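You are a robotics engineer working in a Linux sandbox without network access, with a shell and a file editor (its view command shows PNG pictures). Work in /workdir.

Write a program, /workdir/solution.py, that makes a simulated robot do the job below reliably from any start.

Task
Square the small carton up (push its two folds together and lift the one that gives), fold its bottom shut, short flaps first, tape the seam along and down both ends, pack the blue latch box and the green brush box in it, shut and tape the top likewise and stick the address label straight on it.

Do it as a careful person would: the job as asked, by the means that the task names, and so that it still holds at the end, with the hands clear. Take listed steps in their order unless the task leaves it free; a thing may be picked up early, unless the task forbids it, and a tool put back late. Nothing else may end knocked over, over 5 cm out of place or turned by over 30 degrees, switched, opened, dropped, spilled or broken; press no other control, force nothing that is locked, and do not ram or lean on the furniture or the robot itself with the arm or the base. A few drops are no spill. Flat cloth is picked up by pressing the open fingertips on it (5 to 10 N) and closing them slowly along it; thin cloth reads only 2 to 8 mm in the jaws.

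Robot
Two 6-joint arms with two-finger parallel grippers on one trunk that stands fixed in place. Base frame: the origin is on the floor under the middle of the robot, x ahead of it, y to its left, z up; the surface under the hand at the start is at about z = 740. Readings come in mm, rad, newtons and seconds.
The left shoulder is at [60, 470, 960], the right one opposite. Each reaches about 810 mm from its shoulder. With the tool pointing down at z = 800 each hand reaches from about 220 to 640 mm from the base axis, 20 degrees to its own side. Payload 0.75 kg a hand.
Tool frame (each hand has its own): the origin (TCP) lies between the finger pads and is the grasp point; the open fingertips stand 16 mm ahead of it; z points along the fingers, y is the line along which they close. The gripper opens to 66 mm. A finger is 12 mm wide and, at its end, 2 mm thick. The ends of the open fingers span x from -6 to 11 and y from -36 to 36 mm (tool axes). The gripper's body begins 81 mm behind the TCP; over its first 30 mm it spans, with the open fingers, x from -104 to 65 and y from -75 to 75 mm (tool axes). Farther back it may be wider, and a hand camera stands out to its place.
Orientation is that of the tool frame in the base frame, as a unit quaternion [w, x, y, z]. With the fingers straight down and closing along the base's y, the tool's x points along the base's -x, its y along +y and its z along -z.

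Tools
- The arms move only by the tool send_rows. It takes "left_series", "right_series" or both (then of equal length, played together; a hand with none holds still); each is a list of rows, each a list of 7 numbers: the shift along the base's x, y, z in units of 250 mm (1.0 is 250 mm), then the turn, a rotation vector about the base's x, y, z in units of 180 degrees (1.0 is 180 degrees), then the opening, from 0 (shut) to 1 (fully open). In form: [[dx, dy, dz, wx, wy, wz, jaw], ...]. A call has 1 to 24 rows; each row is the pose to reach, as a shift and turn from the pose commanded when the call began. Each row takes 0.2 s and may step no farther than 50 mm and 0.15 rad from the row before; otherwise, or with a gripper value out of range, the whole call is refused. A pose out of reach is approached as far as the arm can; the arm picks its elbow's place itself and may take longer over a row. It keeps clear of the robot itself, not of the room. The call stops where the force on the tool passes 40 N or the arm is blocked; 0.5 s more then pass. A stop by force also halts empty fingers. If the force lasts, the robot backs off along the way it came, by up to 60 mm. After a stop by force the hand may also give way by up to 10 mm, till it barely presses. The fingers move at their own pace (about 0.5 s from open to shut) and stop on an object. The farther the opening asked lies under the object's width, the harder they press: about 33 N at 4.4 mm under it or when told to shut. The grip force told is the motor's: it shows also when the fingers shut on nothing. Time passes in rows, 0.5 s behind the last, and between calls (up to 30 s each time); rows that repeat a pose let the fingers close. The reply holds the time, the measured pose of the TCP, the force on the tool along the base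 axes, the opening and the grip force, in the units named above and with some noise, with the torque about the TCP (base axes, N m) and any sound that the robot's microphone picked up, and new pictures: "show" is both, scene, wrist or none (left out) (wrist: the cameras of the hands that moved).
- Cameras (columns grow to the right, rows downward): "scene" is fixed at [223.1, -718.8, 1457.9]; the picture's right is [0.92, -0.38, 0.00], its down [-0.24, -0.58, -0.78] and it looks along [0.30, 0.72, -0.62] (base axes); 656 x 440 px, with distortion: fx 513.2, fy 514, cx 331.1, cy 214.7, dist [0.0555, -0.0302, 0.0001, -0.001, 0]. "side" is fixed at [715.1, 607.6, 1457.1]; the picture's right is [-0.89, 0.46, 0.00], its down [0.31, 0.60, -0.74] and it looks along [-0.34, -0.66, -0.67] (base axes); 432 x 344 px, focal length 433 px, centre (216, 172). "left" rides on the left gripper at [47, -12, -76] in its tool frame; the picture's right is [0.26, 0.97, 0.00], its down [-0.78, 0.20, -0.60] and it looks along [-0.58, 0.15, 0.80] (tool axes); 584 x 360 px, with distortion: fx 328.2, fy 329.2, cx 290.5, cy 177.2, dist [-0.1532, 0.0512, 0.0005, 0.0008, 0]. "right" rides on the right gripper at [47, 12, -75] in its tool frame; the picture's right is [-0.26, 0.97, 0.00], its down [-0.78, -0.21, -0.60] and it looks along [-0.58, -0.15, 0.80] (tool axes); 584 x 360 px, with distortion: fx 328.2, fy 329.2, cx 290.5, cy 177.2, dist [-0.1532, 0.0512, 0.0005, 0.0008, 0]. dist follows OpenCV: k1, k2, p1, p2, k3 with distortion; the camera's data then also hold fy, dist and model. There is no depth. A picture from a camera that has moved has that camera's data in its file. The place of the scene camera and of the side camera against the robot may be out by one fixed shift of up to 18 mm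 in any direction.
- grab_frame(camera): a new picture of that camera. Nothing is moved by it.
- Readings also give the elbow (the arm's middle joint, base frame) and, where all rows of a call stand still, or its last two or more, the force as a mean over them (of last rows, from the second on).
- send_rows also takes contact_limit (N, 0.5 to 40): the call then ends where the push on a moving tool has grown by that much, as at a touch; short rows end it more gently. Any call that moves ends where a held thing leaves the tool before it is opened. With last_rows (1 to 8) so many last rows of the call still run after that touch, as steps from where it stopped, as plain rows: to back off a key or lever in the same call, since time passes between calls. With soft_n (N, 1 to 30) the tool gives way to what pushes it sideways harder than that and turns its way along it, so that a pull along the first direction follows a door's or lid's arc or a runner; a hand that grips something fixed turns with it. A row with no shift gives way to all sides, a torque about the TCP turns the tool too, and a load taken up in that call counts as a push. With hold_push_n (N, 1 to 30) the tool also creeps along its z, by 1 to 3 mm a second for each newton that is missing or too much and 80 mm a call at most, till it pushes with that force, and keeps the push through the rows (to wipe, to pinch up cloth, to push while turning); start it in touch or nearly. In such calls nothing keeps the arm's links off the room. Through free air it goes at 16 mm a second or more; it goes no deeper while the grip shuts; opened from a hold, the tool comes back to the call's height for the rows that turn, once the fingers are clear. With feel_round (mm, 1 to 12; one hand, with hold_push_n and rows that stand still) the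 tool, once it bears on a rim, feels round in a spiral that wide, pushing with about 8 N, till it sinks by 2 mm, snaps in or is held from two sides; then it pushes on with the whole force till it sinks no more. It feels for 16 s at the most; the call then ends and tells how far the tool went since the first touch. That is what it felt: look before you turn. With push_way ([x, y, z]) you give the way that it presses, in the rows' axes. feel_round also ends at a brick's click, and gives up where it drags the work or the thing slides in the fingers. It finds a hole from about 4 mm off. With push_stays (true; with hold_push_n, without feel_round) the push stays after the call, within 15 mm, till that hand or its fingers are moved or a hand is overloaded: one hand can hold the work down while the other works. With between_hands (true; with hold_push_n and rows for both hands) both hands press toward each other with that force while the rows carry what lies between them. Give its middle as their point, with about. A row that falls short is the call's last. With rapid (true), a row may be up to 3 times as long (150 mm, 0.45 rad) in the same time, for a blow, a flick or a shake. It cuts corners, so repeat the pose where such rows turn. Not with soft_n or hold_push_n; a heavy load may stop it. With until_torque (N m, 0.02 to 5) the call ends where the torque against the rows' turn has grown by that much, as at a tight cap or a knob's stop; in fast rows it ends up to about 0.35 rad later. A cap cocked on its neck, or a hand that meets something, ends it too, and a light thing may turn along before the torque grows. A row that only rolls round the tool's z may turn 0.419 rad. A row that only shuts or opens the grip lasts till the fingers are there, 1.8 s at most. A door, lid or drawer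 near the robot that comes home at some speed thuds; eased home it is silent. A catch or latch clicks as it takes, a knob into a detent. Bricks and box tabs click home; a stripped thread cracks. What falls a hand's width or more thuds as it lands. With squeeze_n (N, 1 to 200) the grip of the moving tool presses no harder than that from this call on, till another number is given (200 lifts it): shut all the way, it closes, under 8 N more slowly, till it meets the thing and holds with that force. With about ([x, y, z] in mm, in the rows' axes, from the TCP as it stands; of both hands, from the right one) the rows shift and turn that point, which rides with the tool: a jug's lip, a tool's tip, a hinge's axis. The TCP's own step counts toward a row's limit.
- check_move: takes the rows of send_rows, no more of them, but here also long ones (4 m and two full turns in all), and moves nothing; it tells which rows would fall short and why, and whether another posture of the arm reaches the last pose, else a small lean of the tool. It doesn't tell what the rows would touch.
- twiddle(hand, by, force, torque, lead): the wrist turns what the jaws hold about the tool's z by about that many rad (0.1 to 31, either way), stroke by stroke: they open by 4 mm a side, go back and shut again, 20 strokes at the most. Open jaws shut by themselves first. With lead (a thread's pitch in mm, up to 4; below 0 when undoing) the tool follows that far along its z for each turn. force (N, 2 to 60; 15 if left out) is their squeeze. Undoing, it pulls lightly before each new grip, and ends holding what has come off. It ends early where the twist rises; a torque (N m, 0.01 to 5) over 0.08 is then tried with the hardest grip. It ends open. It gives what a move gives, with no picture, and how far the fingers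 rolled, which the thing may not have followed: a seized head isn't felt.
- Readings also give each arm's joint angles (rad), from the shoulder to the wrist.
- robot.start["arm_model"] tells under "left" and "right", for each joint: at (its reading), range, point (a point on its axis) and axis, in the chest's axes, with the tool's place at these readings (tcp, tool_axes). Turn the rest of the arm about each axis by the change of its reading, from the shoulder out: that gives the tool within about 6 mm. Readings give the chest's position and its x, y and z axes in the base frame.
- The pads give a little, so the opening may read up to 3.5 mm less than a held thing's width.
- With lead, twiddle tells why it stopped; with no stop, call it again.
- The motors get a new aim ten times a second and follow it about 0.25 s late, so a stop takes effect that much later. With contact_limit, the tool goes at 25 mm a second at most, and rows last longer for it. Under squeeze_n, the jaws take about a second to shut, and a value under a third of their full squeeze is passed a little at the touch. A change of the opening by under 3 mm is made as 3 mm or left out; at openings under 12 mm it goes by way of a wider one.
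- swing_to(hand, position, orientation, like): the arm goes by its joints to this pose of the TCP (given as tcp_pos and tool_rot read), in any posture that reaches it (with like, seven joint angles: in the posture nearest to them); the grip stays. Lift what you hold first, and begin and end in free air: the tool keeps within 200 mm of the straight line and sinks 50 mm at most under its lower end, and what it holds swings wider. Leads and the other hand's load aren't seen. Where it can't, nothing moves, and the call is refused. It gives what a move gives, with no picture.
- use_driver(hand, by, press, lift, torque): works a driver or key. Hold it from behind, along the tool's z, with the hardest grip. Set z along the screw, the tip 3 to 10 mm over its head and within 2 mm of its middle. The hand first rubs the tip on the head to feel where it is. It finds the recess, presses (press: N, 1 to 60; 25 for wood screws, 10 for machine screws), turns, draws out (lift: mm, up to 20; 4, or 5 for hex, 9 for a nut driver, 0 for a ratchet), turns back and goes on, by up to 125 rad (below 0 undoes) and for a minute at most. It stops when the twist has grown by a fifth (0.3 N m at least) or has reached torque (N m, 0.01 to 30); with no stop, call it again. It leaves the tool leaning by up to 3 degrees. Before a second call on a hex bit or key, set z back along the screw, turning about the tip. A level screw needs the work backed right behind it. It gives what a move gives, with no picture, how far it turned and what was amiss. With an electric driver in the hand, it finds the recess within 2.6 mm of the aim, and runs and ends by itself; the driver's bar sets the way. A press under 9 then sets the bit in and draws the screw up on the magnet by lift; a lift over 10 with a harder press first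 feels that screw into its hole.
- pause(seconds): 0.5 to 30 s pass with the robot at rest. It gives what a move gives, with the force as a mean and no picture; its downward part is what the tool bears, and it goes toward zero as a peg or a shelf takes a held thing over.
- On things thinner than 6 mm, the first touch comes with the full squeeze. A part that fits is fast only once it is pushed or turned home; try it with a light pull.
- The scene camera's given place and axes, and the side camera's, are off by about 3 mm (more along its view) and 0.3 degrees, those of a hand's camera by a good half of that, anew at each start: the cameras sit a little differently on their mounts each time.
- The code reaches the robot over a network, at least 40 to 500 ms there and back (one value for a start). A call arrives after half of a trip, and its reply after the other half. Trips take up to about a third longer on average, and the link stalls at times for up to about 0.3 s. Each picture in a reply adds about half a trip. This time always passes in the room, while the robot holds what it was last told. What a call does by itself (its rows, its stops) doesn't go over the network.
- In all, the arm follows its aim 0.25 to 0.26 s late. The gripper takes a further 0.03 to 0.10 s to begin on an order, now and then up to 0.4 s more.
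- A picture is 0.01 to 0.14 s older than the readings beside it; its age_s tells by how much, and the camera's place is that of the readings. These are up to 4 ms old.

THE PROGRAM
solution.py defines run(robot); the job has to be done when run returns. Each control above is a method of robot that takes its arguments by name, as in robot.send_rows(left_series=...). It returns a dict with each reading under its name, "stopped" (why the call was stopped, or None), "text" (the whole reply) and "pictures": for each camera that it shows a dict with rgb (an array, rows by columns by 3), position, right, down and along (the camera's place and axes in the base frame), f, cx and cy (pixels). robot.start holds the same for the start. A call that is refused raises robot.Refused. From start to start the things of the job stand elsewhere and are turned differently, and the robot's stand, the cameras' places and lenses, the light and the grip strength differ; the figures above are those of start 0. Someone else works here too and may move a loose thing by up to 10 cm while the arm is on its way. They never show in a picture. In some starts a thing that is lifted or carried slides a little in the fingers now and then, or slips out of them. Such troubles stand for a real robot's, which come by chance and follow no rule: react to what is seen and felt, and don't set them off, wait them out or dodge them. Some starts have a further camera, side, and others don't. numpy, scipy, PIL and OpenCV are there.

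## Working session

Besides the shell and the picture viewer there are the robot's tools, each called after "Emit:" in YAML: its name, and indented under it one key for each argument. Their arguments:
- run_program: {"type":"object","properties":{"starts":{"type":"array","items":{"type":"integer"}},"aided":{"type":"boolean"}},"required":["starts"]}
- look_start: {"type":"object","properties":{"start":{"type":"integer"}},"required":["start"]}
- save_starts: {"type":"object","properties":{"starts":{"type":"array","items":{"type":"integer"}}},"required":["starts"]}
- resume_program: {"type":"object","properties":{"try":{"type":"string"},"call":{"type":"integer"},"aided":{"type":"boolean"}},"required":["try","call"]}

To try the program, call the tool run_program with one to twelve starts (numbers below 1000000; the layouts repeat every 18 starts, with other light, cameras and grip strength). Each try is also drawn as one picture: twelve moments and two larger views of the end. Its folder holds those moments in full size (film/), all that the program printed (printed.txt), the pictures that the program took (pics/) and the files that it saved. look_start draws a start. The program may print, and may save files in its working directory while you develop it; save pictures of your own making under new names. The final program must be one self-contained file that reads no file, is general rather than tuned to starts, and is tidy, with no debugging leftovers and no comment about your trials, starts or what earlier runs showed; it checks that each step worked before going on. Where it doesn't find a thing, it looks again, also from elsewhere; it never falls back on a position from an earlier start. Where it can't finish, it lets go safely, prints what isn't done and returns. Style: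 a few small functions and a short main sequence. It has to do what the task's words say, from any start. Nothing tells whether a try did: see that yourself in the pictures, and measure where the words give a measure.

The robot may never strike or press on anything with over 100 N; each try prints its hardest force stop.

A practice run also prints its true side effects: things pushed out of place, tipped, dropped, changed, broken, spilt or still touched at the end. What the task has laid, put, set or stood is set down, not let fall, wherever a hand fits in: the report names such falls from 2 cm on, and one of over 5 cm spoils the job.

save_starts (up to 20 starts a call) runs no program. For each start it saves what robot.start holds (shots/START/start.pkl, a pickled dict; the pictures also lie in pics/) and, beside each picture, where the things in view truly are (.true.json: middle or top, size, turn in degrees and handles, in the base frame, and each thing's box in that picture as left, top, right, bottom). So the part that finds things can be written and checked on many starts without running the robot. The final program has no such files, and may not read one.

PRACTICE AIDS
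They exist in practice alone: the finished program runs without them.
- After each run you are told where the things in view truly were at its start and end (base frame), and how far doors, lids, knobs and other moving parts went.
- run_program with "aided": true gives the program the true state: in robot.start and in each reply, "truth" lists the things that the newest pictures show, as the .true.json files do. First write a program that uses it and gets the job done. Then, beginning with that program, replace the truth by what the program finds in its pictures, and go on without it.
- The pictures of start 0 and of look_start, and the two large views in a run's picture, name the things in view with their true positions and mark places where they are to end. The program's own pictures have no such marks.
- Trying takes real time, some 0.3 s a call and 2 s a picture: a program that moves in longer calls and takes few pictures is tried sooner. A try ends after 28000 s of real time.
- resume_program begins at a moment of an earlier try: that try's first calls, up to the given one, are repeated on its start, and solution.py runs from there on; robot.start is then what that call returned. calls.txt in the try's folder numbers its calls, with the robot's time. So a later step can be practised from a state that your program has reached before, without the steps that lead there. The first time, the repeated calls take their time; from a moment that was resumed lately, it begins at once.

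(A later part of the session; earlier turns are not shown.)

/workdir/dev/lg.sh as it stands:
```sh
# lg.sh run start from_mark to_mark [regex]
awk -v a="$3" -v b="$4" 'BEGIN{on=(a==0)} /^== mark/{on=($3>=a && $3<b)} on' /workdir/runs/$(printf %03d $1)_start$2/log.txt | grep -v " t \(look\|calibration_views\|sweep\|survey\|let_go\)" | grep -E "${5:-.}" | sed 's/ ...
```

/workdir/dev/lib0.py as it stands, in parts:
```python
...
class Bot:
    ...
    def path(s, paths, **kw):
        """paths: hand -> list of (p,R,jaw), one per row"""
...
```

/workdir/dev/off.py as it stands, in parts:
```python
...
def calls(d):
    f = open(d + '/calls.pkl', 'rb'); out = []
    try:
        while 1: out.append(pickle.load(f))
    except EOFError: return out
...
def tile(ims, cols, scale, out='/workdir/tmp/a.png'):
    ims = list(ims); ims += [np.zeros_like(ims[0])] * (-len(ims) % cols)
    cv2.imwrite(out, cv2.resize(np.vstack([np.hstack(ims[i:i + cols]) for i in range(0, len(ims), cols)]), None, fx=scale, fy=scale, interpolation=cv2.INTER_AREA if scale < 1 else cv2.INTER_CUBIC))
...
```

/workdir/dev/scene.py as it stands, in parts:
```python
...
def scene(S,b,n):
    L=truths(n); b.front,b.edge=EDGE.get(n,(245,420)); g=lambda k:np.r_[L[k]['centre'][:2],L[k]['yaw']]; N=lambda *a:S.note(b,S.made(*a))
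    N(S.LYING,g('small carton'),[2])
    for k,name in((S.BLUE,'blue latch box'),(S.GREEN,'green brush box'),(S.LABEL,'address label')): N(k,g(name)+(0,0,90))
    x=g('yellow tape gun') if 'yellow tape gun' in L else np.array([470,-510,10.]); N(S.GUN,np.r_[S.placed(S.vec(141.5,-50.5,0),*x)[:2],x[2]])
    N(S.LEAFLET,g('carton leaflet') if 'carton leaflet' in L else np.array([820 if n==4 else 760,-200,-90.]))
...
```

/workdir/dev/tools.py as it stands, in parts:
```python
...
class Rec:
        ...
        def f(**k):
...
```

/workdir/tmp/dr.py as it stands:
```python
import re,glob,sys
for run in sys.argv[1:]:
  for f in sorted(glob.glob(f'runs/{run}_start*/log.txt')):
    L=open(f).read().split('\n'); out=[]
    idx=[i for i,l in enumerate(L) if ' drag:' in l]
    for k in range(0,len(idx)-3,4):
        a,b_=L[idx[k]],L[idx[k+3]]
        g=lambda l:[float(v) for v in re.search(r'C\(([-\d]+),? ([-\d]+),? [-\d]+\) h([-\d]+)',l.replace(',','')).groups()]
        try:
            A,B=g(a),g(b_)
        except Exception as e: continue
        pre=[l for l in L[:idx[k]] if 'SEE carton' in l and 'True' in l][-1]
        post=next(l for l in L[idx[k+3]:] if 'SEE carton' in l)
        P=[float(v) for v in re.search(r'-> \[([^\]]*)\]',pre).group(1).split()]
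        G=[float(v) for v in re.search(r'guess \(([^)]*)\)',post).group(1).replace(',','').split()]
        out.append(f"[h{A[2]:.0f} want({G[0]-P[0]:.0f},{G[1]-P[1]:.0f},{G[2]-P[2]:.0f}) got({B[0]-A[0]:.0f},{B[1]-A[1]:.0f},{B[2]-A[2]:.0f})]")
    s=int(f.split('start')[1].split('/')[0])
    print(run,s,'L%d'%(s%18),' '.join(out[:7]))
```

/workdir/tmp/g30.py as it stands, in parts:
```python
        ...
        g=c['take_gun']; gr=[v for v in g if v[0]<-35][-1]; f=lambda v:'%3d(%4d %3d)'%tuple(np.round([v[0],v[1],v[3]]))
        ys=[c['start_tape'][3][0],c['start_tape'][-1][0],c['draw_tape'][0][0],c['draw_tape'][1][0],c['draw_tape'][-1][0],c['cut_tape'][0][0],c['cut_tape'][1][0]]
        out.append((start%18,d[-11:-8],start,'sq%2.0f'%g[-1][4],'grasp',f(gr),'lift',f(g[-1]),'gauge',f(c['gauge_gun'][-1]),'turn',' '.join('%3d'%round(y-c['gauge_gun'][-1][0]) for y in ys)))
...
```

Emit:
run_program:
  starts: [90,87,84,85,82,78]
  aided: true

```text
start 90: the program ran to its end; ended at 1428 s after 492 calls; force stops 0; side effects: none; picture: runs/059_start90/film.png
truly, at the start (base frame, mm): blue latch box middle [537.0, 102.0, 760.0], turned -81.0 degrees; small carton inside top [242.0, 14.0, 818.0], turned -87.0 degrees; green brush box middle [317.0, 254.0, 756.0], turned -62.0 degrees; address label middle [548.0, 232.0, 815.0], turned -72.0 degrees; small carton front top flap middle [375.0, 21.0, 742.0], turned to 0.0 degrees (shut 90.0, open 0.0); small carton left top flap middle [370.0, 56.0, 748.0], turned to 0.0 degrees (shut 90.0, open 0.0); small carton back top flap middle [384.0, -128.0, 751.0], turned to 0.0 degrees (shut 90.0, open 0.0); small carton left wall middle [285.0, 51.0, 748.0], turned to 2.0 degrees (shut 90.0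, open 0.0); small carton back wall middle [295.0, -133.0, 751.0], turned to 178.0 degrees (shut 90.0, open 0.0); small carton right wall middle [297.0, -169.0, 744.0], turned to 2.0 degrees (shut 90.0, open 0.0); label feeder middle [573.0, 240.0, 777.0], turned -72.0 degrees; small carton left bottom flap middle [200.0, 46.0, 748.0], turned to 0.0 degrees (shut 90.0, open 0.0); small carton back bottom flap middle [207.0, -139.0, 751.0], turned to 0.0 degrees (shut 90.0, open 0.0)
truly, at the end (base frame, mm): small carton middle [434.0, -39.0, 866.0], turned 140.0 degrees; blue latch box middle [559.0, 104.0, 760.0], turned -90.0 degrees; small carton inside top [384.0, -97.0, 911.0], turned 140.0 degrees; green brush box middle [284.0, 286.0, 756.0], turned -61.0 degrees; address label middle [548.0, 232.0, 815.0], turned -72.0 degrees; small carton right bottom flap middle [325.0, -49.0, 911.0], turned to 92.9 degrees (shut 90.0, open 0.0); small carton back bottom flap middle [355.0, -123.0, 917.0], turned to 90.2 degrees (shut 90.0, open 0.0); small carton left bottom flap middle [439.0, -143.0, 908.0], turned to 97.7 degrees (shut 90.0, open 0.0); small carton front bottom flap middle [409.0, -68.0, 917.0], turned to 90.4 degrees (shut 90.0, open 0.0); small carton right wall middle [297.0, -23.0, 866.0], turned to 87.7 degrees (shut 90.0, open 0.0); small carton back wall middle [330.0, -152.0, 866.0], turned to 92.3 degrees (shut 90.0, open 0.0); small carton left wall middle [467.0, -168.0, 866.0], turned to 87.7 degrees (shut 90.0, open 0.0); small carton right top flap middle [297.0, -23.0, 782.0], turned to 0.0 degrees (shut 90.0, open 0.0); small carton back top flap middle [331.0, -152.0, 778.0], turned to 0.8 degrees (shut 90.0, open 0.0); small carton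 left top flap middle [467.0, -168.0, 782.0], turned to 0.0 degrees (shut 90.0, open 0.0); small carton front top flap middle [434.0, -39.0, 778.0], turned to 0.5 degrees (shut 90.0, open 0.0)
truly, parts that move: small carton front top flap turns from 90 (shut) to 0 (open) degrees: 0 at the start, -2.4 to 2 on the way, 0.5 at the end; small carton left top flap turns from 90 (shut) to 0 (open) degrees: 0 at the start, 0 to 0 on the way, 0 at the end; small carton back top flap turns from 90 (shut) to 0 (open) degrees: 0 at the start, -0.8 to 3.7 on the way, 0.8 at the end; small carton left wall turns from 90 (shut) to 0 (open) degrees: 2 at the start, 2 to 135 on the way, 87.7 at the end; small carton back wall turns from 90 (shut) to 0 (open) degrees: 178 at the start, 45 to 178 on the way, 92.3 at the end; small carton right wall turns from 90 (shut) to 0 (open) degrees: 2 at the start, 2 to 135 on the way, 87.7 at the end; small carton left bottom flap turns from 90 (shut) to 0 (open) degrees: 0 at the start, 0 to 167.6 on the way, 97.7 at the end; small carton back bottom flap turns from 90 (shut) to 0 (open) degrees: 0 at the start, -69.3 to 90.4 on the way, 90.2 at the end

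start 87: the program ran to its end; ended at 1341 s after 489 calls; force stops 0; side effects: none; picture: runs/059_start87/film.png
truly, at the start (base frame, mm): small carton middle [445.0, -55.0, 742.0], turned -90.0 degrees; blue latch box middle [333.0, 174.0, 760.0], turned 91.0 degrees; small carton inside top [400.0, -55.0, 818.0], turned -90.0 degrees; green brush box middle [441.0, 223.0, 756.0], turned -109.0 degrees; address label middle [550.0, 220.0, 815.0], turned -90.0 degrees; small carton front bottom flap middle [356.0, -55.0, 742.0], turned to 0.0 degrees (shut 90.0, open 0.0); small carton left bottom flap middle [360.0, -20.0, 748.0], turned to 0.0 degrees (shut 90.0, open 0.0); small carton back bottom flap middle [356.0, -205.0, 751.0], turned to 0.0 degrees (shut 90.0, open 0.0); small carton left wall middle [445.0, -20.0, 748.0], turned to 2.0 degrees (shut 90.0, open 0.0); small carton back wall middle [445.0, -205.0, 751.0], turned to 178.0 degrees (shut 90.0, open 0.0); label feeder middle [576.0, 220.0, 777.0], turned -90.0 degrees; small carton left top flap middle [530.0, -20.0, 748.0], turned to 0.0 degrees (shut 90.0, open 0.0); small carton front top flap middle [534.0, -55.0, 742.0], turned to 0.0 degrees (shut 90.0, open 0.0); small carton back top flap middle [534.0, -205.0, 751.0], turned to 0.0 degrees (shut 90.0, open 0.0)
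truly, at the end (base frame, mm): small carton middle [431.0, -36.0, 866.0], turned 142.0 degrees; blue latch box middle [312.0, 260.0, 760.0], turned 91.0 degrees; small carton inside top [383.0, -96.0, 911.0], turned 142.0 degrees; green brush box middle [441.0, 223.0, 756.0], turned -109.0 degrees; address label middle [550.0, 220.0, 815.0], turned -90.0 degrees; small carton right bottom flap middle [322.0, -50.0, 911.0], turned to 93.3 degrees (shut 90.0, open 0.0); small carton back bottom flap middle [355.0, -124.0, 917.0], turned to 90.2 degrees (shut 90.0, open 0.0); small carton front bottom flap middle [407.0, -66.0, 917.0], turned to 90.5 degrees (shut 90.0, open 0.0); small carton left bottom flap middle [440.0, -140.0, 909.0], turned to 96.4 degrees (shut 90.0, open 0.0); small carton right wall middle [293.0, -26.0, 866.0], turned to 87.9 degrees (shut 90.0, open 0.0); small carton back wall middle [331.0, -153.0, 866.0], turned to 92.1 degrees (shut 90.0, open 0.0); small carton left wall middle [469.0, -164.0, 866.0], turned to 87.9 degrees (shut 90.0, open 0.0); small carton right top flap middle [293.0, -25.0, 782.0], turned to 0.0 degrees (shut 90.0, open 0.0); small carton back top flap middle [332.0, -153.0, 778.0], turned to 0.7 degrees (shut 90.0, open 0.0); small carton front top flap middle [430.0, -36.0, 778.0], turned to 0.3 degrees (shut 90.0, open 0.0); small carton left top flap middle [469.0, -164.0, 782.0], turned to 0.0 degrees (shut 90.0, open 0.0)
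truly, parts that move: small carton front bottom flap turns from 90 (shut) to 0 (open) degrees: 0 at the start, -66.8 to 90.5 on the way, 90.5 at the end; small carton left bottom flap turns from 90 (shut) to 0 (open) degrees: 0 at the start, 0 to 166.6 on the way, 96.4 at the end; small carton back bottom flap turns from 90 (shut) to 0 (open) degrees: 0 at the start, -68.2 to 90.4 on the way, 90.2 at the end; small carton left wall turns from 90 (shut) to 0 (open) degrees: 2 at the start, 2 to 135 on the way, 87.9 at the end; small carton back wall turns from 90 (shut) to 0 (open) degrees: 178 at the start, 45 to 178 on the way, 92.1 at the end; small carton left top flap turns from 90 (shut) to 0 (open) degrees: 0 at the start, 0 to 0 on the way, 0 at the end; small carton front top flap turns from 90 (shut) to 0 (open) degrees: 0 at the start, -1.8 to 2.1 on the way, 0.3 at the end; small carton back top flap turns from 90 (shut) to 0 (open) degrees: 0 at the start, -0.5 to 3 on the way, 0.7 at the end

start 84: the program ran to its end; ended at 1352 s after 471 calls; force stops 4, the hardest at 40 N; side effects: none; picture: runs/059_start84/film.png
truly, at the start (base frame, mm): small carton middle [417.0, -164.0, 742.0], turned -89.0 degrees; blue latch box middle [308.0, 44.0, 760.0], turned 72.0 degrees; small carton inside top [373.0, -166.0, 818.0], turned -89.0 degrees; green brush box middle [350.0, 192.0, 756.0], turned -92.0 degrees; address label middle [544.0, 39.0, 815.0], turned -84.0 degrees; small carton back wall middle [421.0, -314.0, 751.0], turned to 178.0 degrees (shut 90.0, open 0.0); small carton left wall middle [417.0, -129.0, 748.0], turned to 2.0 degrees (shut 90.0, open 0.0); small carton back top flap middle [510.0, -312.0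, 751.0], turned to 0.0 degrees (shut 90.0, open 0.0); small carton front top flap middle [506.0, -162.0, 742.0], turned to 0.0 degrees (shut 90.0, open 0.0); small carton left top flap middle [501.0, -127.0, 748.0], turned to 0.0 degrees (shut 90.0, open 0.0); small carton right wall middle [422.0, -350.0, 744.0], turned to 2.0 degrees (shut 90.0, open 0.0); small carton back bottom flap middle [332.0, -317.0, 751.0], turned to 0.0 degrees (shut 90.0, open 0.0); small carton front bottom flap middle [329.0, -167.0, 742.0], turned to 0.0 degrees (shut 90.0, open 0.0); small carton left bottom flap middle [332.0, -131.0, 748.0], turned to 0.0 degrees (shut 90.0, open 0.0); small carton right top flap middle [507.0, -347.0, 744.0], turned to -0.0 degrees (shut 90.0, open 0.0); small carton right bottom flap middle [337.0, -352.0, 744.0], turned to -0.0 degrees (shut 90.0, open 0.0)
truly, at the end (base frame, mm): small carton middle [416.0, -21.0, 866.0], turned 142.0 degrees; blue latch box middle [459.0, 193.0, 760.0], turned 91.0 degrees; small carton inside top [368.0, -81.0, 911.0], turned 142.0 degrees; green brush box middle [351.0, 252.0, 756.0], turned -89.0 degrees; address label middle [545.0, 39.0, 822.0], turned -84.0 degrees; small carton right bottom flap middle [308.0, -35.0, 911.0], turned to 93.1 degrees (shut 90.0, open 0.0); small carton front bottom flap middle [392.0, -51.0, 917.0], turned to 90.5 degrees (shut 90.0, open 0.0); small carton back bottom flap middle [341.0, -109.0, 917.0], turned to 90.4 degrees (shut 90.0, open 0.0); small carton right wall middle [279.0, -11.0, 866.0], turned to 88.5 degrees (shut 90.0, open 0.0); small carton back wall middle [318.0, -139.0, 866.0], turned to 91.5 degrees (shut 90.0, open 0.0); small carton left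 bottom flap middle [425.0, -125.0, 909.0], turned to 95.7 degrees (shut 90.0, open 0.0); small carton left wall middle [454.0, -150.0, 866.0], turned to 88.5 degrees (shut 90.0, open 0.0); small carton right top flap middle [279.0, -10.0, 782.0], turned to 0.0 degrees (shut 90.0, open 0.0); small carton back top flap middle [318.0, -138.0, 778.0], turned to 1.4 degrees (shut 90.0, open 0.0); small carton front top flap middle [416.0, -21.0, 778.0], turned to 0.1 degrees (shut 90.0, open 0.0); small carton left top flap middle [454.0, -150.0, 782.0], turned to 0.0 degrees (shut 90.0, open 0.0)
truly, parts that move: small carton back wall turns from 90 (shut) to 0 (open) degrees: 178 at the start, 45 to 178 on the way, 91.5 at the end; small carton left wall turns from 90 (shut) to 0 (open) degrees: 2 at the start, 2 to 135 on the way, 88.5 at the end; small carton back top flap turns from 90 (shut) to 0 (open) degrees: 0 at the start, -0.3 to 4.2 on the way, 1.4 at the end; small carton front top flap turns from 90 (shut) to 0 (open) degrees: 0 at the start, -2.4 to 2 on the way, 0.1 at the end; small carton left top flap turns from 90 (shut) to 0 (open) degrees: 0 at the start, 0 to 0 on the way, 0 at the end; small carton right wall turns from 90 (shut) to 0 (open) degrees: 2 at the start, 2 to 135 on the way, 88.5 at the end; small carton back bottom flap turns from 90 (shut) to 0 (open) degrees: 0 at the start, -68 to 90.5 on the way, 90.4 at the end; small carton front bottom flap turns from 90 (shut) to 0 (open) degrees: 0 at the start, -66.9 to 90.6 on the way, 90.5 at the end

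start 85: the program ran to its end; ended at 1174 s after 404 calls; force stops 5, the hardest at 41 N; side effects: none; picture: runs/059_start85/film.png
truly, at the start (base frame, mm): small carton middle [445.0, -55.0, 742.0], turned -90.0 degrees; blue latch box middle [562.0, 100.0, 760.0], turned -76.0 degrees; small carton inside top [400.0, -55.0, 818.0], turned -90.0 degrees; green brush box middle [321.0, 248.0, 756.0], turned -106.0 degrees; address label middle [550.0, 220.0, 815.0], turned -90.0 degrees; small carton left bottom flap middle [360.0, -20.0, 748.0], turned to 0.0 degrees (shut 90.0, open 0.0); small carton front bottom flap middle [356.0, -55.0, 742.0], turned to 0.0 degrees (shut 90.0, open 0.0); small carton back bottom flap middle [356.0, -205.0, 751.0], turned to 0.0 degrees (shut 90.0, open 0.0); small carton left wall middle [445.0, -20.0, 748.0], turned to 2.0 degrees (shut 90.0, open 0.0); small carton right bottom flap middle [360.0, -240.0, 744.0], turned to -0.0 degrees (shut 90.0, open 0.0); small carton back wall middle [445.0, -205.0, 751.0], turned to 178.0 degrees (shut 90.0, open 0.0); label feeder middle [576.0, 220.0, 777.0], turned -90.0 degrees; small carton right wall middle [445.0, -240.0, 744.0], turned to 2.0 degrees (shut 90.0, open 0.0); small carton left top flap middle [530.0, -20.0, 748.0], turned to 0.0 degrees (shut 90.0, open 0.0); small carton front top flap middle [534.0, -55.0, 742.0], turned to 0.0 degrees (shut 90.0, open 0.0); small carton back top flap middle [534.0, -205.0, 751.0], turned to 0.0 degrees (shut 90.0, open 0.0)
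truly, at the end (base frame, mm): small carton middle [429.0, -43.0, 866.0], turned 137.0 degrees; blue latch box middle [453.0, 248.0, 791.0], turned -90.0 degrees; small carton inside top [377.0, -99.0, 911.0], turned 137.0 degrees; green brush box middle [321.0, 248.0, 756.0], turned -106.0 degrees; address label middle [550.0, 220.0, 815.0], turned -90.0 degrees; small carton right bottom flap middle [319.0, -48.0, 910.0], turned to 95.1 degrees (shut 90.0, open 0.0); small carton back bottom flap middle [346.0, -123.0, 917.0], turned to 90.4 degrees (shut 90.0, open 0.0); small carton front bottom flap middle [403.0, -71.0, 917.0], turned to 90.4 degrees (shut 90.0, open 0.0); small carton right wall middle [292.0, -21.0, 866.0], turned to 87.4 degrees (shut 90.0, open 0.0); small carton back wall middle [320.0, -151.0, 866.0], turned to 92.6 degrees (shut 90.0, open 0.0); small carton left bottom flap middle [430.0, -146.0, 909.0], turned to 96.5 degrees (shut 90.0, open 0.0); small carton left wall middle [457.0, -173.0, 866.0], turned to 87.4 degrees (shut 90.0, open 0.0); small carton right top flap middle [292.0, -21.0, 782.0], turned to 0.0 degrees (shut 90.0, open 0.0); small carton back top flap middle [321.0, -150.0, 778.0], turned to 2.0 degrees (shut 90.0, open 0.0); small carton front top flap middle [428.0, -43.0, 778.0], turned to 1.2 degrees (shut 90.0, open 0.0); small carton left top flap middle [456.0, -172.0, 782.0], turned to 1.1 degrees (shut 90.0, open 0.0)
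truly, parts that move: small carton left bottom flap turns from 90 (shut) to 0 (open) degrees: 0 at the start, 0 to 166 on the way, 96.5 at the end; small carton front bottom flap turns from 90 (shut) to 0 (open) degrees: 0 at the start, -67.5 to 90.5 on the way, 90.4 at the end; small carton back bottom flap turns from 90 (shut) to 0 (open) degrees: 0 at the start, -67.2 to 90.5 on the way, 90.4 at the end; small carton left wall turns from 90 (shut) to 0 (open) degrees: 2 at the start, 2 to 135 on the way, 87.4 at the end; small carton right bottom flap turns from 90 (shut) to 0 (open) degrees: -0 at the start, -4.6 to 163 on the way, 95.1 at the end; small carton back wall turns from 90 (shut) to 0 (open) degrees: 178 at the start, 45 to 178 on the way, 92.6 at the end; small carton right wall turns from 90 (shut) to 0 (open) degrees: 2 at the start, 2 to 135 on the way, 87.4 at the end; small carton left top flap turns from 90 (shut) to 0 (open) degrees: 0 at the start, 0 to 1.1 on the way, 1.1 at the end

start 82: the program ran to its end; ended at 1599 s after 543 calls; force stops 0; side effects: none; picture: runs/059_start82/film.png
truly, at the start (base frame, mm): small carton middle [513.0, -249.0, 742.0], turned -102.0 degrees; blue latch box middle [389.0, -13.0, 760.0], turned -90.0 degrees; small carton inside top [469.0, -239.0, 818.0], turned -102.0 degrees; green brush box middle [334.0, 149.0, 756.0], turned -67.0 degrees; address label middle [535.0, 50.0, 815.0], turned -120.0 degrees; label feeder middle [558.0, 37.0, 777.0], turned -120.0 degrees; small carton back bottom flap middle [394.0, -376.0, 751.0], turned to 0.0 degrees (shut 90.0, open 0.0); small carton front bottom flap middle [426.0, -230.0, 742.0], turned to 0.0 degrees (shut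 90.0, open 0.0); small carton left bottom flap middle [437.0, -196.0, 748.0], turned to 0.0 degrees (shut 90.0, open 0.0); small carton right bottom flap middle [390.0, -411.0, 744.0], turned to -0.0 degrees (shut 90.0, open 0.0); small carton back wall middle [481.0, -395.0, 751.0], turned to 178.0 degrees (shut 90.0, open 0.0); small carton left wall middle [520.0, -214.0, 748.0], turned to 2.0 degrees (shut 90.0, open 0.0); small carton right wall middle [473.0, -430.0, 744.0], turned to 2.0 degrees (shut 90.0, open 0.0); small carton left top flap middle [603.0, -232.0, 748.0], turned to 0.0 degrees (shut 90.0, open 0.0); small carton back top flap middle [568.0, -414.0, 751.0], turned to 0.0 degrees (shut 90.0, open 0.0); small carton front top flap middle [599.0, -267.0, 742.0], turned to 0.0 degrees (shut 90.0, open 0.0)
truly, at the end (base frame, mm): small carton middle [437.0, -47.0, 866.0], turned 140.0 degrees; blue latch box middle [470.0, 170.0, 760.0], turned -91.0 degrees; small carton inside top [387.0, -105.0, 911.0], turned 140.0 degrees; green brush box middle [348.0, 200.0, 756.0], turned -61.0 degrees; address label middle [535.0, 50.0, 815.0], turned -120.0 degrees; small carton right bottom flap middle [328.0, -56.0, 910.0], turned to 94.5 degrees (shut 90.0, open 0.0); small carton back bottom flap middle [358.0, -131.0, 917.0], turned to 90.3 degrees (shut 90.0, open 0.0); small carton front bottom flap middle [412.0, -76.0, 917.0], turned to 90.5 degrees (shut 90.0, open 0.0); small carton left bottom flap middle [442.0, -150.0, 910.0], turned to 95.3 degrees (shut 90.0, open 0.0); small carton right wall middle [300.0, -31.0, 866.0], turned to 87.9 degrees (shut 90.0, open 0.0); small carton back wall middle [333.0, -160.0, 866.0], turned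 to 92.1 degrees (shut 90.0, open 0.0); small carton left wall middle [470.0, -176.0, 866.0], turned to 87.9 degrees (shut 90.0, open 0.0); small carton right top flap middle [300.0, -31.0, 782.0], turned to 0.0 degrees (shut 90.0, open 0.0); small carton back top flap middle [333.0, -160.0, 778.0], turned to 0.7 degrees (shut 90.0, open 0.0); small carton left top flap middle [470.0, -176.0, 782.0], turned to 0.0 degrees (shut 90.0, open 0.0); small carton front top flap middle [436.0, -47.0, 778.0], turned to 0.8 degrees (shut 90.0, open 0.0)
truly, parts that move: small carton back bottom flap turns from 90 (shut) to 0 (open) degrees: 0 at the start, -68.5 to 90.5 on the way, 90.3 at the end; small carton front bottom flap turns from 90 (shut) to 0 (open) degrees: 0 at the start, -68.5 to 90.5 on the way, 90.5 at the end; small carton left bottom flap turns from 90 (shut) to 0 (open) degrees: 0 at the start, 0 to 164.2 on the way, 95.3 at the end; small carton right bottom flap turns from 90 (shut) to 0 (open) degrees: -0 at the start, -4.3 to 161.8 on the way, 94.5 at the end; small carton back wall turns from 90 (shut) to 0 (open) degrees: 178 at the start, 45 to 178 on the way, 92.1 at the end; small carton left wall turns from 90 (shut) to 0 (open) degrees: 2 at the start, 2 to 135 on the way, 87.9 at the end; small carton right wall turns from 90 (shut) to 0 (open) degrees: 2 at the start, 2 to 135 on the way, 87.9 at the end; small carton left top flap turns from 90 (shut) to 0 (open) degrees: 0 at the start, 0 to 0 on the way, 0 at the end

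start 78: the program ran to its end; ended at 1348 s after 518 calls; force stops 0; side effects: none; picture: runs/059_start78/film.png
truly, at the start (base frame, mm): small carton middle [375.0, -117.0, 742.0], turned -64.0 degrees; blue latch box middle [442.0, 82.0, 760.0], turned -79.0 degrees; small carton inside top [334.0, -136.0, 818.0], turned -64.0 degrees; green brush box middle [310.0, 111.0, 756.0], turned 170.0 degrees; address label middle [581.0, 147.0, 815.0], turned -83.0 degrees; small carton left bottom flap middle [283.0, -122.0, 748.0], turned to 0.0 degrees (shut 90.0, open 0.0); small carton left wall middle [359.0, -85.0, 748.0], turned to 2.0 degrees (shut 90.0, open 0.0); small carton front bottom flap middle [295.0, -155.0, 742.0], turned to 0.0 degrees (shut 90.0, open 0.0); small carton left top flap middle [436.0, -48.0, 748.0], turned to 0.0 degrees (shut 90.0, open 0.0); small carton back bottom flap middle [360.0, -290.0, 751.0], turned to 0.0 degrees (shut 90.0, open 0.0); small carton back wall middle [440.0, -251.0, 751.0], turned to 178.0 degrees (shut 90.0, open 0.0); small carton front top flap middle [454.0, -78.0, 742.0], turned to 0.0 degrees (shut 90.0, open 0.0); small carton right bottom flap middle [379.0, -320.0, 744.0], turned to -0.0 degrees (shut 90.0, open 0.0); small carton right wall middle [456.0, -283.0, 744.0], turned to 2.0 degrees (shut 90.0, open 0.0); small carton back top flap middle [520.0, -212.0, 751.0], turned to 0.0 degrees (shut 90.0, open 0.0); small carton right top flap middle [532.0, -246.0, 744.0], turned to -0.0 degrees (shut 90.0, open 0.0)
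truly, at the end (base frame, mm): small carton middle [436.0, -41.0, 866.0], turned 138.0 degrees; blue latch box middle [422.0, 213.0, 760.0], turned -91.0 degrees; small carton inside top [385.0, -98.0, 911.0], turned 138.0 degrees; green brush box middle [287.0, 194.0, 756.0], turned 180.0 degrees; address label middle [581.0, 147.0, 815.0], turned -83.0 degrees; small carton right bottom flap middle [327.0, -48.0, 911.0], turned to 93.0 degrees (shut 90.0, open 0.0); small carton back bottom flap middle [354.0, -123.0, 917.0], turned to 90.3 degrees (shut 90.0, open 0.0); small carton front bottom flap middle [411.0, -70.0, 917.0], turned to 90.5 degrees (shut 90.0, open 0.0); small carton left bottom flap middle [438.0, -145.0, 909.0], turned to 95.6 degrees (shut 90.0, open 0.0); small carton right wall middle [300.0, -21.0, 866.0], turned to 87.7 degrees (shut 90.0, open 0.0); small carton back wall middle [329.0, -151.0, 866.0], turned to 92.3 degrees (shut 90.0, open 0.0); small carton left wall middle [465.0, -172.0, 866.0], turned to 87.7 degrees (shut 90.0, open 0.0); small carton right top flap middle [300.0, -21.0, 782.0], turned to 0.0 degrees (shut 90.0, open 0.0); small carton back top flap middle [329.0, -151.0, 778.0], turned to 0.9 degrees (shut 90.0, open 0.0); small carton left top flap middle [465.0, -172.0, 782.0], turned to 0.0 degrees (shut 90.0, open 0.0); small carton front top flap middle [436.0, -42.0, 778.0], turned to 1.3 degrees (shut 90.0, open 0.0)
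truly, parts that move: small carton left bottom flap turns from 90 (shut) to 0 (open) degrees: 0 at the start, 0 to 165.6 on the way, 95.6 at the end; small carton left wall turns from 90 (shut) to 0 (open) degrees: 2 at the start, 2 to 135 on the way, 87.7 at the end; small carton front bottom flap turns from 90 (shut) to 0 (open) degrees: 0 at the start, -64.3 to 90.5 on the way, 90.5 at the end; small carton left top flap turns from 90 (shut) to 0 (open) degrees: 0 at the start, 0 to 0 on the way, 0 at the end; small carton back bottom flap turns from 90 (shut) to 0 (open) degrees: 0 at the start, -66.2 to 90.4 on the way, 90.3 at the end; small carton back wall turns from 90 (shut) to 0 (open) degrees: 178 at the start, 45 to 178 on the way, 92.3 at the end; small carton front top flap turns from 90 (shut) to 0 (open) degrees: 0 at the start, -2.3 to 2.9 on the way, 1.3 at the end; small carton right bottom flap turns from 90 (shut) to 0 (open) degrees: -0 at the start, -4.8 to 161.1 on the way, 93 at the end
```

```bash
cd /workdir; grep -H "FAILED\|STOP\|Trace" runs/059_start*/log.txt | cut -c6-150; sed -i "s/ys=\[c\['start_tape'\]\[3\]\[0\],c\['start_tape'\]\[-1\]\[0\],c\['draw_tape'\]\[0\]\[0\],c\['draw_tape'\]\[1\]\[0\],/ys=[c['start_tape'][3][0],c['start_tape'][-1][0],c['draw_tape'][0][0],c['draw_tape'][1][0],c['draw_tape'][2][0],/" tmp/g30.py; python3 tmp/g30.py 059; python3 tmp/dr.py 059 2>&1 | tail -3;  python3 tmp/g20.py 059 | cut -c10-125
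```

```text
059_start82/log.txt:  #227 STOP row 2 (right hand): the held thing left the tool; the commanded pose is now the
059_start84/log.txt:  #198 STOP row 2 (right hand): the held thing left the tool; the commanded pose is now the
059_start84/log.txt:  #207 STOP row 1 (left hand): the held thing left the tool; the commanded pose is now the 
059_start84/log.txt:  #389 STOP row 10 (right hand): the held thing left the tool; the commanded pose is now th
059_start84/log.txt:FAILED the tape gun has slipped out of the right hand
059_start84/log.txt:  #444 STOP row 4 (right hand): the force on the tool passed its limit at 40 N (the reading
059_start84/log.txt:  #445 STOP row 4 (right hand): the force on the tool passed its limit at 40 N (the reading
059_start84/log.txt:  #446 STOP row 9 (right hand): the force on the tool passed its limit at 40 N (the reading
059_start84/log.txt:FAILED an arm is blocked
059_start84/log.txt:  #454 STOP row 4 (right hand): the force on the tool passed its limit at 40 N (the reading
059_start85/log.txt:  #76 STOP row 6 (left hand): the force on the tool passed its limit at 41 N (the readings
059_start85/log.txt:  #77 STOP row 4 (left hand): the force on the tool passed its limit at 40 N (the readings
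059_start85/log.txt:  #78 STOP row 6 (left hand): the force on the tool passed its limit at 40 N (the readings
059_start85/log.txt:FAILED make room : an arm is blocked
059_start85/log.txt:  #107 STOP row 5 (left hand): the force on the tool passed its limit at 40 N (the readings
059_start85/log.txt:  #108 STOP row 4 (left hand): the force on the tool passed its limit at 40 N (the readings
059_start85/log.txt:  #217 STOP row 1 (right hand): the held thing left the tool; the commanded pose is now the
059_start85/log.txt:  #342 STOP row 4 (right hand): the held thing left the tool; the commanded pose is now the
059_start85/log.txt:FAILED the tape gun has slipped out of the right hand
059_start85/log.txt:FAILED the tape gun has fallen out of reach
059_start85/log.txt:  #390 STOP row 8 (right hand): the arm was blocked (hand on something outside); the comman
059_start85/log.txt:  #391 STOP row 8 (right hand): the arm was blocked (hand on something outside); the comman
059_start85/log.txt:  #392 STOP row 15 (right hand): the arm was blocked (hand on something outside); the comma
059_start85/log.txt:FAILED an arm is blocked
059_start87/log.txt:  #189 STOP row 2 (left hand): the held thing left the tool; the commanded pose is now the 
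059_start90/log.txt:  #198 STOP row 1 (left hand): the held thing left the tool; the commanded pose is now the 
059_start90/log.txt:FAILED the roller does not get over the edge
L0  059 90 sq33 grasp -42(-181   0) lift  -2(-192  -1) gauge  -2(-199 -14) turn   1   0   0  -2  -2  -3  -3  -4
L0  059 90 sq33 grasp -42(-182  -4) lift  -5(-190  -6) gauge  -5(-198 -20) turn   0  -1  -1  -1  -6  -6 -14 -15
L0  059 90 sq33 grasp -42(-180   3) lift   0(-191   1) gauge   0(-198 -12) turn   1   0   0  -2  -3  -3  -3  -3
L6  059 78 sq22 grasp -42(-187   0) lift   1(-195  -4) gauge   0(-196  -6) turn  -1  -1  -1  -5  -5  -3  -5  -5
L6  059 78 sq22 grasp -42(-189  -4) lift  -4(-195 -10) gauge  -3(-196 -12) turn   0  -2  -2  -2  -6  -9  -9 -10
L6  059 78 sq22 grasp -42(-188   0) lift   1(-195  -4) gauge   0(-197  -6) turn   0  -1  -1  -1  -5  -4  -8  -8
L6  059 78 sq22 grasp -42(-188   3) lift   2(-195  -1) gauge   2(-197  -3) turn   0  -1  -1  -4  -4  -4  -6  -7
L10 059 82 sq32 grasp -42(-194   2) lift   4(-195  -6) gauge   5(-190   5) turn   0   0   0  -2  -2  -2  -2  -2
L10 059 82 sq32 grasp -42(-196  -2) lift   1(-196 -10) gauge   2(-191   1) turn   0   0   0   0  -3  -3  -2  -2
L10 059 82 sq32 grasp -42(-194   1) lift   3(-193  -7) gauge   4(-189   4) turn   0   0   0   0  -3  -3  -3  -3
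L10 059 82 sq33 grasp -42(-199   2) lift   4(-198  -7) gauge   4(-193   4) turn   0   0   0  -2  -2  -3  -1  -2
L12 059 84 sq33 grasp -42(-202   2) lift   2(-203 -11) gauge   3(-195   9) turn  -1   0   0  -1   0  -1   0  -1
L12 059 84 sq32 grasp -42(-204  -3) lift  -1(-204 -15) gauge   5(-203   9) turn  -1   0   1   1  -2  -3   0   0
L13 059 85 sq32 grasp -42(-196   1) lift   2(-198  -8) gauge   2(-194   5) turn   0   0   0  -1  -2  -2  -2  -2
L15 059 87 sq33 grasp -42(-191   1) lift   1(-197  -6) gauge   1(-197  -2) turn   0   0   0  -1  -1  -2  -2  -2
L15 059 87 sq32 grasp -43(-192  -4) lift  -3(-197 -12) gauge  -3(-196  -9) turn   0   0   0   0  -2  -3  -4  -4
L15 059 87 sq32 grasp -42(-193   1) lift   1(-198  -5) gauge   4(-201   1) turn   0   0   1   0  -2  -3  -2  -2
L15 059 87 sq33 grasp -42(-192   5) lift   3(-197  -2) gauge   3(-197   1) turn   0   0   0  -2  -2  -1  -1  -1
059 85 L13 [h-90 want(0,-24,0) got(6,-23,-2)]
059 87 L15 [h-90 want(0,-24,0) got(11,-25,-4)]
059 90 L0 
78 start (  5 y -1 r  0) mid ( -5 y -6 r  0) far ( -2 y  1 r  0) edge ( -1 y -2 r  2) wall ( -1 y  5 r -3) ( -1 y  6
78 start ( -3 y -3 r  1) mid (-10 y -4 r  2) far (-11 y  2 r  1) edge (-17 y 10 r -3) wall (-18 y 12 r -4) (-19 y 12
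78 start (  4 y  1 r  0) mid ( -2 y  0 r  0) far ( -3 y  1 r  0) edge ( -5 y  0 r  1) wall ( -6 y 11 r -7) ( -7 y 11
78 start ( -3 y -2 r -1) mid (-10 y  0 r  0) far (-11 y  0 r  0) edge (-17 y  0 r  2) wall (-14 y  6 r -3) (-16 y  8
82 start (  6 y -1 r  0) mid (  5 y -1 r  0) far (  5 y -1 r  0) edge (  2 y  0 r  0) wall (  4 y  0 r  1) (  5 y  1
82 start (  5 y -1 r  1) mid (  3 y  1 r  0) far (  2 y  0 r  0) edge (  0 y  1 r  0) wall (  4 y  2 r  0) (  2 y  3
82 start (  6 y  0 r  0) mid ( -1 y  0 r  0) far ( -2 y  0 r  1) edge ( -3 y  0 r  1) wall (  0 y  2 r  0) (  1 y  2
82 start (  6 y -1 r -1) mid (  4 y  0 r -1) far (  3 y -2 r  0) edge (  0 y -1 r  0) wall (  6 y  0 r  0) (  5 y  1
84 start (  4 y  1 r  1) mid (  3 y  1 r  1) far (  7 y  0 r  0) edge (  3 y  1 r  0) wall (  4 y  1 r  0) (  4 y  2
84 start (  3 y  0 r  0) mid (  1 y  1 r  0) far ( -2 y  1 r  0) edge (-10 y  2 r  1) wall ( -9 y  5 r  2) ( -2 y  5
85 start ( -1 y -2 r  0) mid ( -3 y  1 r  0) far ( -2 y  0 r  0) edge ( -7 y  0 r  1) wall ( -3 y  2 r  0) ( -4 y  2
87 start (  7 y -1 r  1) mid (  4 y -1 r  1) far (  8 y -1 r  1) edge (  3 y  1 r  1) wall (  2 y  2 r  1) (  4 y  2
87 start (  3 y -3 r  2) mid (  2 y -1 r  2) far (  6 y  1 r  1) edge (  0 y  2 r  2) wall (  5 y  6 r -2) (  1 y  8
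87 start (  4 y  0 r  1) mid (  4 y -1 r  0) far (  6 y -1 r  1) edge ( -1 y  0 r  2) wall (  4 y  2 r  2) (  4 y  2
87 start (  2 y -4 r  0) mid (  2 y -1 r  1) far (  8 y -1 r  1) edge (  6 y -1 r  1) wall (  8 y  2 r  0) (  8 y  2
90 start (  6 y  0 r  1) mid (  3 y  0 r  1) far (  7 y -1 r  1) edge (  1 y  0 r  2) wall (  5 y  2 r  0) (  1 y  4
90 start (  4 y -4 r  1) mid ( -3 y -5 r  3) far ( -4 y  3 r  3) edge ( -5 y  3 r  3) wall (-21 y 16 r -1) (-27 y 18
90 start ( 12 y -3 r -1) mid (  7 y  0 r  0) far (  6 y -3 r  0) edge (  1 y -2 r  0) wall (  3 y  2 r -1) (  3 y  2
```

```bash
cd /workdir && python3 dev/gl.py 59 84 376 389 | cut -c1-100; python3 dev/gl.py 59 85 318 342 | cut -c1-100; W=150 bash dev/lg.sh 59 85 1 2 | cut -c1-125 | sed -n 1,48p
```

```text
#387 take_g48 (-458 -257 -151) p0 err[  24  -48 -119] rot[ -1 -42   1] tcp[-202   31    0] g22 
#388 take_g49 (-457 -256 -151) p0 err[  25  -47 -119] rot[ -1 -42   1] tcp[-202   31    0] g22 
#389 take_g54 (-467 -287 -151) p0 err[ 34 -10 -36] rot[  0 -41   0] tcp[-183   49   82] g10 
#324 take_g48 (-447 -137 -151) p0 err[  23  -43 -123] rot[  0 -42   0] tcp[-198   32   -3] g22 
#325 take_g49 (-447 -137 -151) p0 err[  27  -39 -124] rot[  0 -42   0] tcp[-198   32   -3] g22 
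#326 take_g54 (-435 -157 -154) p47 err[ 11 -22 -20] rot[ 0 -9  0] tcp[-201   32  -11] g22 
#327 take_g54 (-423 -172 -101) p56 err[ 1 -7  5] rot[1 0 0] tcp[-200   31  -12] g22 
#328 take_g55 (-423 -172 -101) p56 err[ 1 -7  5] rot[1 0 0] tcp[-200   31  -12] g22 
#329 gauge_72 (-291 -7 24) p111 err[ 1 -9  2] rot[-2  0  0] tcp[-200   38  -10] g22 
#330 gauge_72 (-146 0 50) p127 err[  1 -12   2] rot[-1  0  0] tcp[-196   40   -3] g22 
#331 gauge_72 (-161 6 40) p99 err[ -1 -13   3] rot[2 0 1] tcp[-195   34    1] g22 
#342 start_29 (-161 3 42) p99 err[  7 -11 -27] rot[-1 -1 11] tcp[-155   65    3] g0 thud
== mark 1 call 61 make room
#62 212s t approach:825 L(522 87 818) e(1 -1 -5) F(4 -3 -1) g66 w2 C(445 -55 742) h-90
   SEE blue box guess (561 96 12) -> [556.2  95.3  12.8]  True 0.94 189 (true [562.0 100.0 760.0] -76.0 0)
#66 218s m take_box:1284 L(557 96 792) e(0 1 -1) F(2 -2 0) g66 w2 C(445 -55 742) h-90
#67 220s m take_box:1286 L(555 96 756) e(-1 1 -2) F(-4 4 -1) g66 w2 C(445 -55 742) h-90
#68 222s g take_box:1287 L(555 96 757) e(-1 1 -1) F(-5 4 1) g48 w2 C(445 -55 742) h-90
#69 224s m take_box:1290 L(555 96 815) e(-1 1 -3) F(2 -3 0) g48 w2 C(445 -55 742) h-90
#71 232s t set_box:1300 L(450 244 830) e(1 0 2) F(1 0 0) g48 w2 C(445 -55 742) h-90
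#72 234s m set_box:1301 L(451 243 803) e(2 -2 3) F(1 -1 3) g48 w2 C(445 -55 742) h-90
#75 239s m set_box:1303 L(449 243 777) e(0 -2 7) F(-8 3 12) g48 w2 C(445 -55 742) h-90
  #76 STOP row 6 (left hand): the force on the tool passed its limit at 41 N (the readings
  #77 STOP row 4 (left hand): the force on the tool passed its limit at 40 N (the readings
  #78 STOP row 6 (left hand): the force on the tool passed its limit at 40 N (the readings
FAILED make room : an arm is blocked
#80 246s g let_go:1915 R(305 -376 995) e(-1 0 -1) F(-1 0 0) g66 w2
#81 249s m let_go:1916 R(299 -378 1082) e(-1 0 -3) F(-2 -2 -4) g66 w2
#83 254s m put_back:1686 L(452 241 812) e(-2 2 -4) F(-1 2 -3) g48 w2
#85 262s t put_back:1687 L(554 96 928) e(-2 1 -5) F(-4 4 -2) g48 w2
#86 267s m put_back:1688 L(555 95 776) e(-1 0 -2) F(0 -1 2) g48 w2
#87 270s m put_back:1690 L(561 92 775) e(4 -3 17) F(2 -3 9) g48 w2
#88 272s g put_back:1691 L(557 93 767) e(1 -2 9) F(0 -1 2) g66 w2
#89 274s m put_back:1693 L(519 88 837) e(-1 1 -3) F(4 -3 0) g66 w2
   SEE blue box guess (556 95 193) -> [548.4  89.4 192.5]  False -0.08 91 (true [600.0 105.0 760.0] -77.0 0)
   SEE blue box guess (606 105 193) -> [598.7 100.3 192.2]  True 0.96 294 (true [600.0 105.0 760.0] -77.0 0)
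#94 293s t approach:825 L(546 90 808) e(-2 1 -5) F(-1 1 -1) g66 w2 C(445 -55 742) h-90
   SEE blue box guess (599 100 192) -> [592.8  98.7 193.2]  True 0.87 203 (true [600.0 105.0 760.0] -77.0 0)
#97 298s m take_box:1284 L(591 101 788) e(-1 2 -5) F(-3 2 -2) g66 w2
#99 301s m take_box:1286 L(592 98 756) e(0 0 -2) F(1 -1 0) g66 w2
#100 303s g take_box:1287 L(592 98 756) e(-1 0 -2) F(5 -4 0) g49 w2
#101 305s m take_box:1290 L(591 100 815) e(-2 1 -3) F(-3 4 -2) g49 w2
#103 314s t set_box:1300 L(449 245 829) e(0 0 1) F(2 0 2) g49 w2
#104 316s m set_box:1301 L(449 243 802) e(0 -2 2) F(-1 1 3) g48 w2
#106 320s m set_box:1303 L(450 242 775) e(1 -3 5) F(-4 0 7) g48 w2
  #107 STOP row 5 (left hand): the force on the tool passed its limit at 40 N (the readings
  #108 STOP row 4 (left hand): the force on the tool passed its limit at 40 N (the readings
#109 325s m set_box:1304 L(454 238 774) e(5 -7 17) F(-15 5 25) g49 w2
#110 327s g set_box:1306 L(451 242 763) e(2 -3 6) F(-1 -1 2) g55 w2
#111 329s m set_box:1307 L(448 246 781) e(-1 1 -2) F(-2 1 0) g55 w2
#112 331s m set_box:1308 L(448 247 827) e(-1 2 -1) F(0 0 1) g55 w2
#113 336s t make_room:1323 L(308 371 999) e(-2 1 -1) F(-1 0 1) g64 w2
plan [ 370. -105.  137.] [340. -35. 137.]
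```

```bash
cd /workdir && python3 - <<'EOF'
import sys; sys.path.insert(0,'dev')
from off import *
last=None
for n,k,r,x in calls('runs/059_start85'):
    for t in r.get('truth',[]):
        if t['name']=='blue latch box':
            v=(t['centre'],t['yaw'],t.get('tilt'))
            if v!=last: print(x and x['n'],v)
            last=v
import glob
fs=sorted(glob.glob('runs/059_start85/film/*.png')); print([f.split('/')[-1] for f in fs])
sc=sorted(glob.glob('runs/059_start85/pics/*scene.png')); print([f.split('/')[-1] for f in sc])
ims=[cv2.imread(f) for f in sc[1:5]]
tile([np.uint8(255*(i/255.)**.7) for i in ims],2,.9)
EOF
```

```text
None ([562.0, 100.0, 760.0], -76.0, 0)
68 ([562.0, 102.0, 760.0], -77.0, 0)
69 ([561.0, 102.0, 818.0], -76.0, 0)
70 ([517.0, 184.0, 877.0], -84.0, 1)
71 ([455.0, 248.0, 834.0], -89.0, 2)
72 ([454.0, 246.0, 813.0], -90.0, 34)
73 ([453.0, 247.0, 812.0], -90.0, 34)
74 ([453.0, 247.0, 811.0], -90.0, 35)
75 ([450.0, 246.0, 790.0], -90.0, 54)
76 ([453.0, 244.0, 791.0], -90.0, 56)
77 ([453.0, 243.0, 791.0], -90.0, 57)
78 ([454.0, 243.0, 791.0], -90.0, 57)
83 ([452.0, 244.0, 826.0], -90.0, 57)
84 ([523.0, 166.0, 945.0], -83.0, 56)
85 ([556.0, 100.0, 943.0], -77.0, 55)
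86 ([558.0, 100.0, 791.0], -77.0, 55)
87 ([563.0, 97.0, 790.0], -77.0, 53)
88 ([600.0, 105.0, 760.0], -77.0, 0)
101 ([598.0, 106.0, 819.0], -77.0, 0)
102 ([533.0, 191.0, 883.0], -84.0, 3)
103 ([455.0, 249.0, 833.0], -90.0, 3)
104 ([453.0, 246.0, 813.0], -90.0, 33)
105 ([453.0, 247.0, 813.0], -90.0, 33)
106 ([450.0, 245.0, 790.0], -90.0, 54)
107 ([452.0, 243.0, 791.0], -90.0, 56)
108 ([453.0, 242.0, 791.0], -90.0, 56)
109 ([453.0, 241.0, 791.0], -90.0, 57)
110 ([453.0, 243.0, 791.0], -90.0, 57)
111 ([453.0, 247.0, 791.0], -90.0, 56)
112 ([453.0, 248.0, 791.0], -90.0, 57)
['00_0s.png', '01_49s.png', '02_99s.png', '03_150s.png', '04_243s.png', '05_329s.png', '06_478s.png', '07_616s.png', '08_772s.png', '09_907s.png', '10_1082s.png', '11_1174s.png']
['000_scene.png', '080_scene.png', '102_scene.png', '142_scene.png', '196_scene.png', '219_scene.png', '239_scene.png', '285_scene.png', '452_scene.png']
```

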